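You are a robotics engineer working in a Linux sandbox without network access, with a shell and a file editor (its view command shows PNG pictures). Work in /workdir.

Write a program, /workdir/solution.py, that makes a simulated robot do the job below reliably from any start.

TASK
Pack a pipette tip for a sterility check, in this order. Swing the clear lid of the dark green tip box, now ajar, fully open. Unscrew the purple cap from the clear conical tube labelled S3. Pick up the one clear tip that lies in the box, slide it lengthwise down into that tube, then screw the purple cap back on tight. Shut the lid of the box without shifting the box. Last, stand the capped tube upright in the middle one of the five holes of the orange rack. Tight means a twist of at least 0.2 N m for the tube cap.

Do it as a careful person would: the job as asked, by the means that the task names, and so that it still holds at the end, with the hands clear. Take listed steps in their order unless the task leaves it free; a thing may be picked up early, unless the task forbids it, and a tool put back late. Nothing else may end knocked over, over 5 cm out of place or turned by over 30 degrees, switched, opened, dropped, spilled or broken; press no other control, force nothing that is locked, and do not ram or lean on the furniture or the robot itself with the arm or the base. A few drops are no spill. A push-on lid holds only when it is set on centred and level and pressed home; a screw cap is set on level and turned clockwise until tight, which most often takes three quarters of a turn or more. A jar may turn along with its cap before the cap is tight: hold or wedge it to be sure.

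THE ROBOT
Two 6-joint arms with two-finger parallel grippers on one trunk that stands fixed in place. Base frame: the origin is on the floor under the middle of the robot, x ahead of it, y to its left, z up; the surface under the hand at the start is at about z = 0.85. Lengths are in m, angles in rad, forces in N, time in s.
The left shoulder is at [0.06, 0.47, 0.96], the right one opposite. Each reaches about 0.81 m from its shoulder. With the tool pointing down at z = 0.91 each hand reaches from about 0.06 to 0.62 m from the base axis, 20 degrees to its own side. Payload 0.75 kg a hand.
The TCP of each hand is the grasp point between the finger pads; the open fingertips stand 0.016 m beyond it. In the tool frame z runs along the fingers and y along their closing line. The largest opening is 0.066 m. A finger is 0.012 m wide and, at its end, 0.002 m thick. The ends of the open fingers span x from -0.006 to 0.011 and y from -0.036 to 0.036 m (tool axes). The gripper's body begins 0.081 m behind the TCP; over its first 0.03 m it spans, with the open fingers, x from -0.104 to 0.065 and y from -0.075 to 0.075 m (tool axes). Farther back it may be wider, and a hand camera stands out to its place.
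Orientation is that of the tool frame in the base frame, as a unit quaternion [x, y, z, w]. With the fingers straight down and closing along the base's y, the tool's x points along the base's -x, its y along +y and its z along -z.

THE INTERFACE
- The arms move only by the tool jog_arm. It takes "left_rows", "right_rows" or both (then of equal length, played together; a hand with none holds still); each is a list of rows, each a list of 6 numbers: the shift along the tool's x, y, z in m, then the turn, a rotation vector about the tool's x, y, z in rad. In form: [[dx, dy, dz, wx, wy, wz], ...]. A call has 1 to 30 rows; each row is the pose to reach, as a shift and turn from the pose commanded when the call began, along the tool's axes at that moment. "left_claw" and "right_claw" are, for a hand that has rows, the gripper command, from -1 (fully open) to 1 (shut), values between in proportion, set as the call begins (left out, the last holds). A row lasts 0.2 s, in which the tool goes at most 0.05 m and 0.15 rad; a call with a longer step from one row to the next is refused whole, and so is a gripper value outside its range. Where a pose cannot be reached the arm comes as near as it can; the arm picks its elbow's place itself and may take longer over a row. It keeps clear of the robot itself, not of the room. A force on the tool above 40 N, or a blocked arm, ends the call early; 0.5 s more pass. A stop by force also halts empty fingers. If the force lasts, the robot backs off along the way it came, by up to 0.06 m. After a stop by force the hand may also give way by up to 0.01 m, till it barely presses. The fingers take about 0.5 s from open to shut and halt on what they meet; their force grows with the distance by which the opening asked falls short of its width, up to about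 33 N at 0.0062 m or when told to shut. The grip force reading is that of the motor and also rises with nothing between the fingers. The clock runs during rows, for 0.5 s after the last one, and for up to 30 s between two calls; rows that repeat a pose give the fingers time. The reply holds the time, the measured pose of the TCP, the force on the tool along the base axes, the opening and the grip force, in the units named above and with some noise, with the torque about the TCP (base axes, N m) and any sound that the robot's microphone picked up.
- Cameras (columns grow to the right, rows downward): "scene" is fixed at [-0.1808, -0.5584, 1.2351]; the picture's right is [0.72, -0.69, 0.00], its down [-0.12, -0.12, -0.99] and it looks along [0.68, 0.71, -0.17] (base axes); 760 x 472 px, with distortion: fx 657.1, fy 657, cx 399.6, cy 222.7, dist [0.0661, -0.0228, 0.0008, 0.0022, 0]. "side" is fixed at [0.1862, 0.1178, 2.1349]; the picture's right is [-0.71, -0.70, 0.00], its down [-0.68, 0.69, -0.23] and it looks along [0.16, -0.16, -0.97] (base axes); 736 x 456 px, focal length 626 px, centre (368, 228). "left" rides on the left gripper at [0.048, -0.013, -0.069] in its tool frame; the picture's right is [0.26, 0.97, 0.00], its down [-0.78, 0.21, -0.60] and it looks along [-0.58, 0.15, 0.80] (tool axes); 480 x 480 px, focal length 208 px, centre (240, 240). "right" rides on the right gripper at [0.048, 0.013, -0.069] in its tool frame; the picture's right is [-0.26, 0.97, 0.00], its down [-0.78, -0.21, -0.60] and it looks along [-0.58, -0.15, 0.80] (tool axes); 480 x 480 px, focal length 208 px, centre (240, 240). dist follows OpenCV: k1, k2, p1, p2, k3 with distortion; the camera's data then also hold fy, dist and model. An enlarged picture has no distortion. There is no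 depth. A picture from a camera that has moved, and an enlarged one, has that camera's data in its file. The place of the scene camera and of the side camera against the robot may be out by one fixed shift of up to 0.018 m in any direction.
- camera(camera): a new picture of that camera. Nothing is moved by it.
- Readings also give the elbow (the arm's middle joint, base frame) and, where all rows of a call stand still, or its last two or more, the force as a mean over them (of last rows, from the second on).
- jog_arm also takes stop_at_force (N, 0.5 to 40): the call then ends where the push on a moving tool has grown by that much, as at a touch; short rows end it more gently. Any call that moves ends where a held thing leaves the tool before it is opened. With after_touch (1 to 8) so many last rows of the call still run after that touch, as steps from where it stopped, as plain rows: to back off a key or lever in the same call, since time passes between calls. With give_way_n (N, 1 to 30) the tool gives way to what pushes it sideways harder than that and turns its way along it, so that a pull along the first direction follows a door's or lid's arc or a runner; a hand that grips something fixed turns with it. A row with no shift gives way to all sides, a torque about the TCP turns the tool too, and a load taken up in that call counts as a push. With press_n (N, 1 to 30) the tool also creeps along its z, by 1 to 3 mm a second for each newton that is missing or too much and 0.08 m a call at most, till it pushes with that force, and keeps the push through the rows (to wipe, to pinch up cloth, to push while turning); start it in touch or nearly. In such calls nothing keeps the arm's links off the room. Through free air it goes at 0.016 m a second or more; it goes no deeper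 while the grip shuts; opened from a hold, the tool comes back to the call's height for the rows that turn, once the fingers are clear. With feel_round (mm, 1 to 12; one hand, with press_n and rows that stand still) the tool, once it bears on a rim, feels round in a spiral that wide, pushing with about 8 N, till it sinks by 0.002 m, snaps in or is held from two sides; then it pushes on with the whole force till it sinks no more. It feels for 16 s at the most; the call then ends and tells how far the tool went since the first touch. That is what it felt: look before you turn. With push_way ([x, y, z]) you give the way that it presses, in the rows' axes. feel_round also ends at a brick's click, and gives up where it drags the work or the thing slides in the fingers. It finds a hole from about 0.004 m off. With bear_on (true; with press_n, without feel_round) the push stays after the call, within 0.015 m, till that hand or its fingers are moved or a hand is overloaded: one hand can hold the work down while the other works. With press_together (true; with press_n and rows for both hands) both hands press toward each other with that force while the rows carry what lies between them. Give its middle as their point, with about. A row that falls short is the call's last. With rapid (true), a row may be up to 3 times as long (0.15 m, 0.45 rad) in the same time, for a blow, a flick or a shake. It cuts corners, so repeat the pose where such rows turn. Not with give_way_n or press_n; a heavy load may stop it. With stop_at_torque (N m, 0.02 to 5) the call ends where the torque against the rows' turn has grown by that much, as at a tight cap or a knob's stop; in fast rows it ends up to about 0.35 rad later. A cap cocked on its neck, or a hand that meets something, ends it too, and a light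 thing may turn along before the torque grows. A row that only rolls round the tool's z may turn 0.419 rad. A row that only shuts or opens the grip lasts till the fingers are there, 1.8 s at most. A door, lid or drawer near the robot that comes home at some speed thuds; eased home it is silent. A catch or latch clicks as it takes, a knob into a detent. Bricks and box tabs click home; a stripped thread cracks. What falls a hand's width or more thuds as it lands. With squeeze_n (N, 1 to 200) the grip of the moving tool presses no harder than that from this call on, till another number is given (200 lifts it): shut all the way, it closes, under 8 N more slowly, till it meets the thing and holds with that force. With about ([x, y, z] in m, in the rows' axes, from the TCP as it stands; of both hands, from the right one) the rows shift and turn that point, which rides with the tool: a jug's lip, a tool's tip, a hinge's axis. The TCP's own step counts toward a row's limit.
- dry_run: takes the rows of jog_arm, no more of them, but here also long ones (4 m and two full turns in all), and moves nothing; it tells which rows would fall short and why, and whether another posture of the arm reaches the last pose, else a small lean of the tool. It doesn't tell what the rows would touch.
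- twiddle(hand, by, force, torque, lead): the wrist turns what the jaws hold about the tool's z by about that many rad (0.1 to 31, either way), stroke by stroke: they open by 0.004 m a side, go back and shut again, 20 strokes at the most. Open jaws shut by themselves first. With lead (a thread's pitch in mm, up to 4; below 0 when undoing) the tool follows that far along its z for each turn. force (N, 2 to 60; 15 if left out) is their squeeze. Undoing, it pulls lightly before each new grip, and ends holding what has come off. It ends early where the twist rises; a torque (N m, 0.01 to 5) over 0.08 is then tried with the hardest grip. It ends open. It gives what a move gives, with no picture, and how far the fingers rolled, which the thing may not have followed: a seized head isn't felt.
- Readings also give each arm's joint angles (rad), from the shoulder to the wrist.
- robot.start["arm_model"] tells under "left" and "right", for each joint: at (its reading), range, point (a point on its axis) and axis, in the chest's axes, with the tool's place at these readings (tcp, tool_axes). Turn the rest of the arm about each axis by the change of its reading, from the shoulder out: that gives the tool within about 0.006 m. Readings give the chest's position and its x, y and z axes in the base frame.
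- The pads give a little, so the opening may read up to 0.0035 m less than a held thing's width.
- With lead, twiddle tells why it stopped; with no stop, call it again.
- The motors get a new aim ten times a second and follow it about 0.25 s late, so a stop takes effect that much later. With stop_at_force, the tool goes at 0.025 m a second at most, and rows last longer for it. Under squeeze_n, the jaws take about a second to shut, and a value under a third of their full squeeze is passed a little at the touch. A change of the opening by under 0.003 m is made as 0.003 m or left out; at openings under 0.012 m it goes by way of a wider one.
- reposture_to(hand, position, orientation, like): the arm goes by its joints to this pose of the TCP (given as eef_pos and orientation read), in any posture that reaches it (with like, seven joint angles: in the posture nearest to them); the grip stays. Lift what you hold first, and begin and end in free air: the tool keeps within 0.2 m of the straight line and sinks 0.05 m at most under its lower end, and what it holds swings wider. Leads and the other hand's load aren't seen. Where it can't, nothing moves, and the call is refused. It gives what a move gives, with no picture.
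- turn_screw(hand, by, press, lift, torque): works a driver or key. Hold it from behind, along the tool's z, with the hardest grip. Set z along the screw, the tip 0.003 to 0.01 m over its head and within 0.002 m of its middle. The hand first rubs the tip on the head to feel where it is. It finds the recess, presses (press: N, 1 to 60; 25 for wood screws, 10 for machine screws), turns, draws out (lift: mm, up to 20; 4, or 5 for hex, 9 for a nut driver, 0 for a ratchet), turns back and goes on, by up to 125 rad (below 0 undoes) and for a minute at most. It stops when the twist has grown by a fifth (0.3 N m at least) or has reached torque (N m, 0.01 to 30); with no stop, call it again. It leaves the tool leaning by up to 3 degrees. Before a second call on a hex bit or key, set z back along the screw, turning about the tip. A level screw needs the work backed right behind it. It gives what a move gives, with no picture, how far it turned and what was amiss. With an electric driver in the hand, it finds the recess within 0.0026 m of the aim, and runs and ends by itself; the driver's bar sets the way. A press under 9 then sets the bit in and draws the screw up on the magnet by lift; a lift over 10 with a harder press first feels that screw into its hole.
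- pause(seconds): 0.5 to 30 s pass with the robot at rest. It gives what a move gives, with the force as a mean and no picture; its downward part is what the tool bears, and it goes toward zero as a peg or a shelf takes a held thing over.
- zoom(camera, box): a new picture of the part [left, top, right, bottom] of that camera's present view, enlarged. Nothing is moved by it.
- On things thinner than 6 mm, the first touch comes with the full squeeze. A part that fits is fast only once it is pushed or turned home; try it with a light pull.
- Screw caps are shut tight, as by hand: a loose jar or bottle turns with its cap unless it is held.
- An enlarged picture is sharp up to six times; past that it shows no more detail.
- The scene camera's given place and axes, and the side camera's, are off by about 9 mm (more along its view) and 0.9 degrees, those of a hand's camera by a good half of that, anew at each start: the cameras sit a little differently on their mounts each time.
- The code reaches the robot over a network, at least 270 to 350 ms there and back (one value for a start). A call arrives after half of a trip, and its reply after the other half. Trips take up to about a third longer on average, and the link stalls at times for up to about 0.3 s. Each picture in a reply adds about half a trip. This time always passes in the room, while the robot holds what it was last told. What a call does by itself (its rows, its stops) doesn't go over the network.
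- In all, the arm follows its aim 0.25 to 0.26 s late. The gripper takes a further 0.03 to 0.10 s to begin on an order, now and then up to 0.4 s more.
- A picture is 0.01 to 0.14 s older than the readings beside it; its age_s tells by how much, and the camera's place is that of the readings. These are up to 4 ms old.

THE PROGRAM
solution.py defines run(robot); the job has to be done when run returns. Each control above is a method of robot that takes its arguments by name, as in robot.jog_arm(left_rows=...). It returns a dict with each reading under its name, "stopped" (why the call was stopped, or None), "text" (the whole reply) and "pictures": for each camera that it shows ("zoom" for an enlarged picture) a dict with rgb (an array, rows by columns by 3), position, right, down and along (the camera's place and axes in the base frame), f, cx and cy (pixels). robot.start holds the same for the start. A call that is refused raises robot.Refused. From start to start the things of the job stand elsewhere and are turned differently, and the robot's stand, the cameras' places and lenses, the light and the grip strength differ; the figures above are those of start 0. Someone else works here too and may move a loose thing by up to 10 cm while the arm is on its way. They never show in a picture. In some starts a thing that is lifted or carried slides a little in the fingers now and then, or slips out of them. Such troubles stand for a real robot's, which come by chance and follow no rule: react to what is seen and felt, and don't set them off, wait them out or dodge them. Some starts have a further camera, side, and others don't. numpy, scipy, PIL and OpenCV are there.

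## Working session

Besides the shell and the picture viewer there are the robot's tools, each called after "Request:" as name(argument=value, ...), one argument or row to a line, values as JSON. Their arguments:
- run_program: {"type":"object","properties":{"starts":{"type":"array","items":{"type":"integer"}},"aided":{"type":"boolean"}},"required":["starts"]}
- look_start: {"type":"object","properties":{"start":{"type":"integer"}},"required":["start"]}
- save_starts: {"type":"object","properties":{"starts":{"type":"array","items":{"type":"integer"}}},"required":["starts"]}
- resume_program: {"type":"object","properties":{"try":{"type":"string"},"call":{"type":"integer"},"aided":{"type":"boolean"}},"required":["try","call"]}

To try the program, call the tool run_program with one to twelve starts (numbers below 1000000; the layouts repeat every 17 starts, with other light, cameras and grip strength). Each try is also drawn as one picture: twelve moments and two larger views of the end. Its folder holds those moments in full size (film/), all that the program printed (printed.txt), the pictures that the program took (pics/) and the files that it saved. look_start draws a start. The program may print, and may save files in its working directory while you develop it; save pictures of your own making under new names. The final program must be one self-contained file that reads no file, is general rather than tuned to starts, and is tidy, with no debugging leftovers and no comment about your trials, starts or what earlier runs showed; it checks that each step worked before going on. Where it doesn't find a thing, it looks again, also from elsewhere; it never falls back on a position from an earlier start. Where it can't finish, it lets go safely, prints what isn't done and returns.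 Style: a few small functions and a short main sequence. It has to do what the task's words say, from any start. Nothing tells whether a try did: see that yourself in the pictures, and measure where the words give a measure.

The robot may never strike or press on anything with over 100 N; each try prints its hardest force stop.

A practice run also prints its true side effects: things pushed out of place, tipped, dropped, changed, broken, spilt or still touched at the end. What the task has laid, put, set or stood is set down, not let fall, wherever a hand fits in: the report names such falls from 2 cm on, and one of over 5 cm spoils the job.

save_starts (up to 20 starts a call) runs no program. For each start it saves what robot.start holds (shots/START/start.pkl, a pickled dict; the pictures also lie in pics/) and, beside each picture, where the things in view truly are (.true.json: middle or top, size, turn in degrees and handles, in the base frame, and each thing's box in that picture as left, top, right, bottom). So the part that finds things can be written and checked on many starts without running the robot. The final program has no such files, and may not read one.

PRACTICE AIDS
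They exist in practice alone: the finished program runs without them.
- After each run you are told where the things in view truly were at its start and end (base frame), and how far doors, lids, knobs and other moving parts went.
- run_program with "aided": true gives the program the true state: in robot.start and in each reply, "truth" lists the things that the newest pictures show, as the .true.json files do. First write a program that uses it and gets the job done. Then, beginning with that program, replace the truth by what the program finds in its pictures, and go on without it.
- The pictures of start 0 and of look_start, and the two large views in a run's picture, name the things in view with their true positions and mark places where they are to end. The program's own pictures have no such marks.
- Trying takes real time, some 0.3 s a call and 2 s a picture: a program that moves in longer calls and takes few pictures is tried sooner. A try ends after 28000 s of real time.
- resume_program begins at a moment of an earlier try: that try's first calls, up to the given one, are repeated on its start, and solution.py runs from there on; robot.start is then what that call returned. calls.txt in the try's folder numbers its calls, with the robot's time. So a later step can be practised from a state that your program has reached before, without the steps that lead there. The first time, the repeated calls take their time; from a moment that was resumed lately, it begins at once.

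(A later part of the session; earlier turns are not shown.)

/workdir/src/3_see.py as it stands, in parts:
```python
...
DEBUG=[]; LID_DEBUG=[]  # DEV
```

Request:
run_program(
  starts=[31022,773420,643983,673416,669045,239103],
  aided=true,
)

```text
start 31022: the program ran to its end; ended at 548 s after 307 calls; force stops 0; side effects: sample is still touched; sample/cap is still touched; picture: runs/043_start31022/film.png
truly, at the start (base frame, m): tip box lid middle [0.537, -0.05, 0.972], turned to 29.8 degrees (shut 0.0, open 115.0); sample tube middle [0.397, 0.027, 0.906], turned 141.0 degrees; fresh pipette tip middle [0.499, -0.094, 0.943], turned 8.0 degrees; tube rack hole 3 top [0.563, 0.21, 0.854], turned -90.0 degrees; tube cap middle [0.397, 0.027, 0.96], turned 141.0 degrees; tip box middle [0.52, -0.05, 0.895], turned -90.0 degrees; tube rack middle [0.563, 0.21, 0.877], turned -90.0 degrees
truly, at the end (base frame, m): tip box lid middle [0.614, -0.05, 0.963], turned to 115.0 degrees (shut 0.0, open 115.0); sample tube middle [0.39, -0.076, 0.907], turned 149.0 degrees; fresh pipette tip middle [0.387, -0.079, 0.9], turned 20.0 degrees; tube rack hole 3 top [0.563, 0.21, 0.854], turned -90.0 degrees; tube cap middle [0.391, -0.076, 0.961], turned -64.0 degrees; tip box middle [0.522, -0.05, 0.895], turned -90.0 degrees; sample pot cap middle [0.669, 0.004, 0.901], turned -90.0 degrees; sample pot middle [0.669, 0.004, 0.877], turned -90.0 degrees; tube rack middle [0.563, 0.21, 0.877], turned -90.0 degrees; tip drawer middle [0.525, -0.35, 0.716], slid to 0.0 (shut 0.0, open 0.38); glass vial middle [0.72, 0.089, 0.943], turned -77.0 degrees; glass vial middle [0.72, 0.121, 0.943], turned -101.0 degrees; glass bottle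 middle [0.764, 0.023, 0.921], turned -86.0 degrees; hand pipette middle [0.69, -0.35, 0.985], turned -90.0 degrees; glass vial middle [0.741, 0.137, 0.943], turned -85.0 degrees; pipette stand middle [0.69, -0.35, 0.959], turned -90.0 degrees
truly, parts that move: tip box lid turns from 0 (shut) to 115 (open) degrees: 29.8 at the start, 29.8 to 115 on the way, 115 at the end; pipette plunger slides from 0 (shut) to 14 (open) mm: -0 at the start, -0 to -0 on the way, -0 at the end; tip drawer slides from 0 (shut) to 380 (open) mm: 0 at the start, 0 to 0 on the way, 0 at the end; tube drawer slides from 0 (shut) to 380 (open) mm: 0 at the start, 0 to 0 on the way, 0 at the end
tightening 12 [-0.01, 0.04, 0.26, 0.45] largest before 0.04
undoing: peak [0.48 0.4 ] mean of both 0.43 free [0.06 0.05]

start 773420: the program ran to its end; ended at 552 s after 311 calls; force stops 0; side effects: sample is still touched; sample/cap is still touched; picture: runs/043_start773420/film.png
truly, at the start (base frame, m): tip box lid middle [0.487, -0.15, 0.972], turned to 29.8 degrees (shut 0.0, open 115.0); sample tube middle [0.378, -0.077, 0.906], turned 87.0 degrees; fresh pipette tip middle [0.449, -0.194, 0.943], turned 8.0 degrees; tube rack hole 3 top [0.513, 0.11, 0.854], turned -90.0 degrees; tube cap middle [0.378, -0.077, 0.96], turned 87.0 degrees; tip box middle [0.47, -0.15, 0.895], turned -90.0 degrees; dispensing stand middle [0.46, 0.725, 0.98], turned -90.0 degrees; sample pot cap middle [0.619, -0.096, 0.901], turned -90.0 degrees; pipette plunger middle [0.64, -0.45, 1.096], slid to -0.0 (shut 0.0, open 0.014); sample pot middle [0.619, -0.096, 0.877], turned -90.0 degrees; hand pipette middle [0.64, -0.45, 0.985], turned -90.0 degrees
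truly, at the end (base frame, m): tip box lid middle [0.563, -0.149, 0.963], turned to 115.0 degrees (shut 0.0, open 115.0); sample tube middle [0.339, -0.077, 0.907], turned 77.0 degrees; fresh pipette tip middle [0.338, -0.078, 0.9], turned 15.0 degrees; tube rack hole 3 top [0.513, 0.11, 0.854], turned -90.0 degrees; tube cap middle [0.339, -0.077, 0.961], turned -114.0 degrees; tip box middle [0.471, -0.149, 0.895], turned -90.0 degrees; tube rack middle [0.513, 0.11, 0.877], turned -90.0 degrees; sample pot cap middle [0.619, -0.096, 0.901], turned -90.0 degrees; sample pot middle [0.619, -0.096, 0.877], turned -90.0 degrees; glass vial middle [0.67, -0.011, 0.943], turned -77.0 degrees; glass vial middle [0.67, 0.005, 0.943], turned -64.0 degrees; glass vial middle [0.67, 0.021, 0.943], turned -101.0 degrees; glass vial middle [0.67, 0.037, 0.943], turned -88.0 degrees; glass vial middle [0.67, 0.053, 0.943], turned -75.0 degrees; glass vial middle [0.67, 0.07, 0.943], turned -62.0 degrees; glass vial middle [0.67, 0.086, 0.943], turned -99.0 degrees
truly, parts that move: tip box lid turns from 0 (shut) to 115 (open) degrees: 29.8 at the start, 29.8 to 115 on the way, 115 at the end; pipette plunger slides from 0 (shut) to 14 (open) mm: -0 at the start, -0 to -0 on the way, -0 at the end; tip drawer slides from 0 (shut) to 380 (open) mm: 0 at the start, 0 to 0 on the way, 0 at the end
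tightening 12 [0.06, 0.02, 0.24, 0.41] largest before 0.08
undoing: peak [0.46 0.4 ] mean of both 0.43 free [0.09 0.09]

start 643983: the program ran to its end; ended at 522 s after 291 calls; force stops 0; side effects: sample is still touched; sample/cap is still touched; picture: runs/043_start643983/film.png
truly, at the start (base frame, m): tip box lid middle [0.437, -0.15, 0.972], turned to 29.8 degrees (shut 0.0, open 115.0); sample tube middle [0.274, -0.096, 0.906], turned 167.0 degrees; fresh pipette tip middle [0.399, -0.194, 0.943], turned 8.0 degrees; tube rack hole 3 top [0.463, 0.11, 0.854], turned -90.0 degrees; tube cap middle [0.274, -0.096, 0.96], turned 167.0 degrees; tip box middle [0.42, -0.15, 0.895], turned -90.0 degrees; pipette plunger middle [0.59, -0.45, 1.096], slid to -0.0 (shut 0.0, open 0.014); hand pipette middle [0.59, -0.45, 0.985], turned -90.0 degrees; dispensing stand middle [0.41, 0.725, 0.98], turned -90.0 degrees; sample pot cap middle [0.569, -0.096, 0.901], turned -90.0 degrees; pipette stand middle [0.59, -0.45, 0.959], turned -90.0 degrees; sample pot middle [0.569, -0.096, 0.877], turned -90.0 degrees
truly, at the end (base frame, m): tip box lid middle [0.514, -0.15, 0.963], turned to 115.0 degrees (shut 0.0, open 115.0); sample tube middle [0.268, -0.079, 0.908], turned 106.0 degrees; fresh pipette tip middle [0.265, -0.079, 0.902], turned -32.0 degrees; tube rack hole 3 top [0.463, 0.11, 0.854], turned -90.0 degrees; tube cap middle [0.271, -0.082, 0.963], turned -99.0 degrees; tip box middle [0.422, -0.15, 0.895], turned -90.0 degrees; tube rack middle [0.463, 0.11, 0.877], turned -90.0 degrees; sample pot cap middle [0.569, -0.096, 0.901], turned -90.0 degrees; sample pot middle [0.569, -0.096, 0.877], turned -90.0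 degrees; glass bottle middle [0.664, -0.077, 0.921], turned -86.0 degrees; vial rack middle [0.651, 0.065, 0.93], turned -90.0 degrees; glass vial middle [0.62, 0.134, 0.943], turned -110.0 degrees; tip drawer middle [0.425, -0.45, 0.716], slid to 0.0 (shut 0.0, open 0.38)
truly, parts that move: tip box lid turns from 0 (shut) to 115 (open) degrees: 29.8 at the start, 29.8 to 115 on the way, 115 at the end; pipette plunger slides from 0 (shut) to 14 (open) mm: -0 at the start, -0 to -0 on the way, -0 at the end; tip drawer slides from 0 (shut) to 380 (open) mm: 0 at the start, 0 to 0 on the way, 0 at the end
tightening 14 [0.26, 0.28, 0.2, 0.36] largest before 0.07
undoing: peak [0.45 0.42] mean of both 0.44 free [0.11 0.06]

start 673416: the program ran to its end; ended at 549 s after 306 calls; force stops 0; side effects: sample is still touched; sample/cap is still touched; picture: runs/043_start673416/film.png
truly, at the start (base frame, m): tip box lid middle [0.437, -0.15, 0.972], turned to 29.8 degrees (shut 0.0, open 115.0); sample tube middle [0.335, -0.016, 0.906], turned 95.0 degrees; fresh pipette tip middle [0.399, -0.194, 0.943], turned 8.0 degrees; tube rack hole 3 top [0.463, 0.11, 0.854], turned -90.0 degrees; tip box middle [0.42, -0.15, 0.895], turned -90.0 degrees; tube cap middle [0.335, -0.016, 0.96], turned 95.0 degrees; pipette plunger middle [0.59, -0.45, 1.096], slid to -0.0 (shut 0.0, open 0.014); hand pipette middle [0.59, -0.45, 0.985], turned -90.0 degrees; dispensing stand middle [0.41, 0.725, 0.98], turned -90.0 degrees; sample pot cap middle [0.569, -0.096, 0.901], turned -90.0 degrees; pipette stand middle [0.59, -0.45, 0.959], turned -90.0 degrees; sample pot middle [0.569, -0.096, 0.877], turned -90.0 degrees
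truly, at the end (base frame, m): tip box lid middle [0.513, -0.15, 0.964], turned to 114.6 degrees (shut 0.0, open 115.0); sample tube middle [0.287, -0.013, 0.907], turned 74.0 degrees; fresh pipette tip middle [0.286, -0.011, 0.901], turned 25.0 degrees; tube rack hole 3 top [0.463, 0.11, 0.854], turned -90.0 degrees; tube cap middle [0.287, -0.013, 0.962], turned -102.0 degrees; tip box middle [0.421, -0.15, 0.895], turned -90.0 degrees; tube rack middle [0.463, 0.11, 0.877], turned -90.0 degrees; sample pot cap middle [0.569, -0.096, 0.901], turned -90.0 degrees; sample pot middle [0.569, -0.096, 0.877], turned -90.0 degrees; glass vial middle [0.62, 0.118, 0.943], turned -73.0 degrees; glass vial middle [0.62, 0.135, 0.943], turned -110.0 degrees; vial rack middle [0.651, 0.065, 0.93], turned -90.0 degrees; glass vial middle [0.641, 0.102, 0.943], turned -83.0 degrees; glass bottle middle [0.664, -0.076, 0.921], turned -86.0 degrees
truly, parts that move: tip box lid turns from 0 (shut) to 115 (open) degrees: 29.8 at the start, 29.8 to 114.6 on the way, 114.6 at the end; pipette plunger slides from 0 (shut) to 14 (open) mm: -0 at the start, -0 to -0 on the way, -0 at the end
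tightening 12 [0.11, 0.06, 0.3, 0.51] largest before 0.08
undoing: peak [0.48 0.38] mean of both 0.4 free [0.07 0.02]

start 669045: the program ran to its end; ended at 540 s after 302 calls; force stops 0; side effects: sample is still touched; sample/cap is still touched; picture: runs/043_start669045/film.png
truly, at the start (base frame, m): tip box lid middle [0.437, -0.15, 0.972], turned to 29.8 degrees (shut 0.0, open 115.0); sample tube middle [0.36, 0.036, 0.906], turned 13.0 degrees; fresh pipette tip middle [0.399, -0.194, 0.943], turned 8.0 degrees; tube cap middle [0.36, 0.036, 0.96], turned 13.0 degrees; tip box middle [0.42, -0.15, 0.895], turned -90.0 degrees; tube rack middle [0.463, 0.11, 0.877], turned -90.0 degrees; glass vial middle [0.62, 0.07, 0.943], turned -62.0 degrees; glass vial middle [0.62, 0.053, 0.943], turned -75.0 degrees; glass vial middle [0.62, 0.086, 0.943], turned -99.0 degrees; glass vial middle [0.62, 0.037, 0.943], turned -88.0 degrees; glass vial middle [0.62, 0.102, 0.943], turned -86.0 degrees; glass vial middle [0.62, 0.021, 0.943], turned -101.0 degrees; glass vial middle [0.62, 0.118, 0.943], turned -73.0 degrees; sample pot cap middle [0.569, -0.096, 0.901], turned -90.0 degrees; glass vial middle [0.62, 0.005, 0.943], turned -64.0 degrees; glass vial middle [0.62, 0.134, 0.943], turned -110.0 degrees
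truly, at the end (base frame, m): tip box lid middle [0.514, -0.15, 0.963], turned to 115.0 degrees (shut 0.0, open 115.0); sample tube middle [0.285, -0.005, 0.909], turned -70.0 degrees; fresh pipette tip middle [0.288, -0.004, 0.902], turned -30.0 degrees; tube rack hole 3 top [0.463, 0.11, 0.854], turned -90.0 degrees; tube cap middle [0.287, -0.007, 0.963], turned 95.0 degrees; tip box middle [0.421, -0.15, 0.895], turned -90.0 degrees; tube rack middle [0.463, 0.11, 0.877], turned -90.0 degrees; sample pot cap middle [0.569, -0.096, 0.901], turned -90.0 degrees; sample pot middle [0.569, -0.096, 0.877], turned -90.0 degrees; glass vial middle [0.62, -0.011, 0.943], turned -77.0 degrees; glass vial middle [0.62, 0.005, 0.943], turned -64.0 degrees; glass vial middle [0.62, 0.021, 0.943], turned -101.0 degrees; glass vial middle [0.62, 0.037, 0.943], turned -88.0 degrees; glass vial middle [0.62, 0.053, 0.943], turned -75.0 degrees; glass vial middle [0.62, 0.07, 0.943], turned -62.0 degrees; glass vial middle [0.62, 0.086, 0.943], turned -99.0 degrees
truly, parts that move: tip box lid turns from 0 (shut) to 115 (open) degrees: 29.8 at the start, 29.8 to 115 on the way, 115 at the end; pipette plunger slides from 0 (shut) to 14 (open) mm: -0 at the start, -0 to -0 on the way, -0 at the end
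tightening 14 [0.21, 0.3, 0.3, 0.4] largest before 0.07
undoing: peak [0.49 0.49] mean of both 0.49 free [0.07 0.07]

start 239103: the program ran to its end; ended at 529 s after 291 calls; force stops 0; side effects: sample is still touched; sample/cap is still touched; picture: runs/043_start239103/film.png
truly, at the start (base frame, m): tip box lid middle [0.437, -0.2, 0.972], turned to 29.8 degrees (shut 0.0, open 115.0); sample tube middle [0.279, -0.025, 0.906], turned -41.0 degrees; fresh pipette tip middle [0.399, -0.244, 0.943], turned 8.0 degrees; tube cap middle [0.279, -0.025, 0.96], turned -41.0 degrees; tip box middle [0.42, -0.2, 0.895], turned -90.0 degrees; dispensing stand middle [0.41, 0.675, 0.98], turned -90.0 degrees; sample pot cap middle [0.569, -0.146, 0.901], turned -90.0 degrees; sample pot middle [0.569, -0.146, 0.877], turned -90.0 degrees; glass vial middle [0.62, -0.061, 0.943], turned -77.0 degrees; tube rack middle [0.463, 0.06, 0.877], turned -90.0 degrees; glass vial middle [0.62, -0.045, 0.943], turned -64.0 degrees; glass vial middle [0.62, -0.029, 0.943], turned -101.0 degrees; hand pipette middle [0.59, -0.5, 0.985], turned -90.0 degrees; glass vial middle [0.62, -0.013, 0.943], turned -88.0 degrees
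truly, at the end (base frame, m): tip box lid middle [0.514, -0.199, 0.963], turned to 115.0 degrees (shut 0.0, open 115.0); sample tube middle [0.278, -0.022, 0.907], turned -51.0 degrees; fresh pipette tip middle [0.276, -0.024, 0.901], turned 21.0 degrees; tube rack hole 3 top [0.463, 0.06, 0.854], turned -90.0 degrees; tube cap middle [0.277, -0.022, 0.962], turned 115.0 degrees; tube rack middle [0.463, 0.06, 0.877], turned -90.0 degrees; tip box middle [0.422, -0.199, 0.895], turned -90.0 degrees; sample pot cap middle [0.569, -0.146, 0.901], turned -90.0 degrees; sample pot middle [0.569, -0.146, 0.877], turned -90.0 degrees; glass vial middle [0.62, -0.029, 0.943], turned -101.0 degrees; glass vial middle [0.62, -0.013, 0.943], turned -88.0 degrees; glass vial middle [0.62, -0.045, 0.943], turned -64.0 degrees; glass vial middle [0.62, 0.004, 0.943], turned -75.0 degrees; glass vial middle [0.62, -0.061, 0.943], turned -77.0 degrees; glass vial middle [0.62, 0.02, 0.943], turned -62.0 degrees; glass vial middle [0.62, 0.036, 0.943], turned -99.0 degrees
truly, parts that move: tip box lid turns from 0 (shut) to 115 (open) degrees: 29.8 at the start, 29.8 to 115 on the way, 115 at the end; pipette plunger slides from 0 (shut) to 14 (open) mm: -0 at the start, -0 to -0 on the way, -0 at the end
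tightening 12 [0.07, 0.01, 0.26, 0.4] largest before 0.08
undoing: peak [0.48 0.43] mean of both 0.41 free [0.09 0.03]
```

```bash
cd /workdir && cp old/final_035.py solution.py
```

```text
(no output)
```

```bash
cd /workdir && cmp solution.py runs/040_start31022/solution.py && echo "final in place"; grep -c "DEV\|DEBUG\|open(\|undo_test" solution.py; ls -d runs/*start{323663,411947,861805,129140} 2>/dev/null; python -c "print([n%17 for n in (323663,411947,861805,129140)])"
```

```text
final in place
0
[0, 3, 7, 8]
```

Request:
run_program(
  starts=[323663,411947,861805,129140],
)

```text
start 323663: the program ran to its end; ended at 663 s after 345 calls; force stops 0; side effects: none; picture: runs/044_start323663/film.png
truly, at the start (base frame, m): tip box lid middle [0.437, -0.15, 0.972], turned to 29.8 degrees (shut 0.0, open 115.0); sample tube middle [0.369, -0.018, 0.906], turned -96.0 degrees; fresh pipette tip middle [0.399, -0.194, 0.943], turned 8.0 degrees; tube rack hole 3 top [0.463, 0.11, 0.854], turned -90.0 degrees; tube cap middle [0.369, -0.018, 0.96], turned -96.0 degrees; tip box middle [0.42, -0.15, 0.895], turned -90.0 degrees; sample pot cap middle [0.569, -0.096, 0.901], turned -90.0 degrees; sample pot middle [0.569, -0.096, 0.877], turned -90.0 degrees; pipette plunger middle [0.59, -0.45, 1.096], slid to -0.0 (shut 0.0, open 0.014); dispensing stand middle [0.41, 0.725, 0.98], turned -90.0 degrees; hand pipette middle [0.59, -0.45, 0.985], turned -90.0 degrees; glass vial middle [0.62, -0.011, 0.943], turned -77.0 degrees; glass vial middle [0.62, 0.005, 0.943], turned -64.0 degrees; glass vial middle [0.62, 0.021, 0.943], turned -101.0 degrees; tube rack middle [0.463, 0.11, 0.877], turned -90.0 degrees; glass vial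 middle [0.62, 0.037, 0.943], turned -88.0 degrees
truly, at the end (base frame, m): tip box lid middle [0.42, -0.149, 0.95], turned to -0.0 degrees (shut 0.0, open 115.0); sample tube middle [0.462, 0.11, 0.91], turned -84.0 degrees; fresh pipette tip middle [0.459, 0.108, 0.904], turned 49.0 degrees; tube rack hole 3 top [0.463, 0.11, 0.854], turned -90.0 degrees; pipette plunger middle [0.59, -0.45, 1.096], slid to -0.0 (shut 0.0, open 0.014); hand pipette middle [0.59, -0.45, 0.985], turned -90.0 degrees; tip box middle [0.421, -0.149, 0.895], turned -90.0 degrees; tube cap middle [0.462, 0.11, 0.964], turned 20.0 degrees; pipette stand middle [0.59, -0.45, 0.959], turned -90.0 degrees
truly, parts that move: tip box lid turns from 0 (shut) to 115 (open) degrees: 29.8 at the start, -0 to 115 on the way, -0 at the end; pipette plunger slides from 0 (shut) to 14 (open) mm: -0 at the start, -0 to -0 on the way, -0 at the end

start 411947: the program ran to its end; ended at 671 s after 361 calls; force stops 0; side effects: none; picture: runs/044_start411947/film.png
truly, at the start (base frame, m): tip box lid middle [0.437, -0.2, 0.972], turned to 29.8 degrees (shut 0.0, open 115.0); sample tube middle [0.306, -0.045, 0.906], turned 123.0 degrees; fresh pipette tip middle [0.399, -0.244, 0.943], turned 8.0 degrees; tube rack hole 3 top [0.463, 0.06, 0.854], turned -90.0 degrees; tube cap middle [0.306, -0.045, 0.96], turned 123.0 degrees; tip box middle [0.42, -0.2, 0.895], turned -90.0 degrees; dispensing stand middle [0.41, 0.675, 0.98], turned -90.0 degrees; sample pot cap middle [0.569, -0.146, 0.901], turned -90.0 degrees; sample pot middle [0.569, -0.146, 0.877], turned -90.0 degrees; pipette plunger middle [0.59, -0.5, 1.096], slid to -0.0 (shut 0.0, open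 0.014); tube rack middle [0.463, 0.06, 0.877], turned -90.0 degrees; glass vial middle [0.62, -0.045, 0.943], turned -64.0 degrees; hand pipette middle [0.59, -0.5, 0.985], turned -90.0 degrees; glass vial middle [0.62, -0.029, 0.943], turned -101.0 degrees; glass vial middle [0.62, -0.013, 0.943], turned -88.0 degrees; carboy cap middle [0.705, 0.667, 1.034], turned -90.0 degrees
truly, at the end (base frame, m): tip box lid middle [0.422, -0.2, 0.95], turned to -0.0 degrees (shut 0.0, open 115.0); sample tube middle [0.464, 0.059, 0.911], turned 137.0 degrees; fresh pipette tip middle [0.468, 0.06, 0.904], turned 32.0 degrees; tube rack hole 3 top [0.463, 0.06, 0.854], turned -90.0 degrees; pipette plunger middle [0.59, -0.5, 1.096], slid to -0.0 (shut 0.0, open 0.014); hand pipette middle [0.59, -0.5, 0.985], turned -90.0 degrees; tip box middle [0.423, -0.2, 0.895], turned -90.0 degrees; dispensing stand middle [0.41, 0.675, 0.98], turned -90.0 degrees; pipette stand middle [0.59, -0.5, 0.959], turned -90.0 degrees; tube cap middle [0.464, 0.059, 0.965], turned -114.0 degrees
truly, parts that move: tip box lid turns from 0 (shut) to 115 (open) degrees: 29.8 at the start, -0 to 115 on the way, -0 at the end; pipette plunger slides from 0 (shut) to 14 (open) mm: -0 at the start, -0 to -0 on the way, -0 at the end

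start 861805: the program ran to its end; ended at 616 s after 330 calls; force stops 0; side effects: none; picture: runs/044_start861805/film.png
truly, at the start (base frame, m): tip box lid middle [0.437, -0.15, 0.972], turned to 29.8 degrees (shut 0.0, open 115.0); sample tube middle [0.296, -0.028, 0.906], turned 105.0 degrees; fresh pipette tip middle [0.399, -0.194, 0.943], turned 8.0 degrees; tube rack hole 3 top [0.463, 0.11, 0.854], turned -90.0 degrees; tube cap middle [0.296, -0.028, 0.96], turned 105.0 degrees; tip box middle [0.42, -0.15, 0.895], turned -90.0 degrees; dispensing stand middle [0.41, 0.725, 0.98], turned -90.0 degrees; hand pipette middle [0.59, -0.45, 0.985], turned -90.0 degrees; sample pot cap middle [0.569, -0.096, 0.901], turned -90.0 degrees; sample pot middle [0.569, -0.096, 0.877], turned -90.0 degrees
truly, at the end (base frame, m): tip box lid middle [0.42, -0.15, 0.95], turned to -0.0 degrees (shut 0.0, open 115.0); sample tube middle [0.464, 0.109, 0.91], turned 129.0 degrees; fresh pipette tip middle [0.468, 0.108, 0.904], turned 51.0 degrees; tube rack hole 3 top [0.463, 0.11, 0.854], turned -90.0 degrees; pipette plunger middle [0.59, -0.45, 1.096], slid to -0.0 (shut 0.0, open 0.014); hand pipette middle [0.59, -0.45, 0.985], turned -90.0 degrees; tip box middle [0.421, -0.15, 0.895], turned -90.0 degrees; tube cap middle [0.464, 0.109, 0.964], turned -130.0 degrees; pipette stand middle [0.59, -0.45, 0.959], turned -90.0 degrees
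truly, parts that move: tip box lid turns from 0 (shut) to 115 (open) degrees: 29.8 at the start, -0 to 115 on the way, -0 at the end; pipette plunger slides from 0 (shut) to 14 (open) mm: -0 at the start, -0 to -0 on the way, -0 at the end

start 129140: the program ran to its end; ended at 676 s after 359 calls; force stops 0; side effects: none; picture: runs/044_start129140/film.png
truly, at the start (base frame, m): tip box lid middle [0.437, -0.15, 0.972], turned to 29.8 degrees (shut 0.0, open 115.0); sample tube middle [0.37, 0.057, 0.906], turned -26.0 degrees; fresh pipette tip middle [0.399, -0.194, 0.943], turned 8.0 degrees; tube rack hole 3 top [0.463, 0.11, 0.854], turned -90.0 degrees; tip box middle [0.42, -0.15, 0.895], turned -90.0 degrees; tube cap middle [0.37, 0.057, 0.96], turned -26.0 degrees; sample pot cap middle [0.569, -0.096, 0.901], turned -90.0 degrees; sample pot middle [0.569, -0.096, 0.877], turned -90.0 degrees; dispensing stand middle [0.41, 0.725, 0.98], turned -90.0 degrees; glass vial middle [0.62, -0.011, 0.943], turned -77.0 degrees; glass vial middle [0.62, 0.005, 0.943], turned -64.0 degrees; tube rack middle [0.463, 0.11, 0.877], turned -90.0 degrees; glass vial middle [0.62, 0.021, 0.943], turned -101.0 degrees; glass vial middle [0.62, 0.037, 0.943], turned -88.0 degrees; glass vial middle [0.62, 0.053, 0.943], turned -75.0 degrees; glass bottle middle [0.664, -0.077, 0.921], turned -86.0 degrees
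truly, at the end (base frame, m): tip box lid middle [0.421, -0.15, 0.95], turned to -0.0 degrees (shut 0.0, open 115.0); sample tube middle [0.463, 0.109, 0.91], turned -34.0 degrees; fresh pipette tip middle [0.466, 0.108, 0.904], turned 43.0 degrees; tube rack hole 3 top [0.463, 0.11, 0.854], turned -90.0 degrees; pipette plunger middle [0.59, -0.45, 1.096], slid to -0.0 (shut 0.0, open 0.014); hand pipette middle [0.59, -0.45, 0.985], turned -90.0 degrees; tip box middle [0.421, -0.15, 0.895], turned -91.0 degrees; tube cap middle [0.463, 0.109, 0.964], turned 86.0 degrees; pipette stand middle [0.59, -0.45, 0.959], turned -90.0 degrees
truly, parts that move: tip box lid turns from 0 (shut) to 115 (open) degrees: 29.8 at the start, -0 to 115 on the way, -0 at the end; pipette plunger slides from 0 (shut) to 14 (open) mm: -0 at the start, -0 to -0 on the way, -0 at the end
```

```bash
cd /workdir && cmp solution.py runs/044_start129140/solution.py && echo "final in place"; cat runs/035_*/printed.txt runs/040_*/printed.txt runs/044_*/printed.txt | wc -c
```

```text
final in place
0
```

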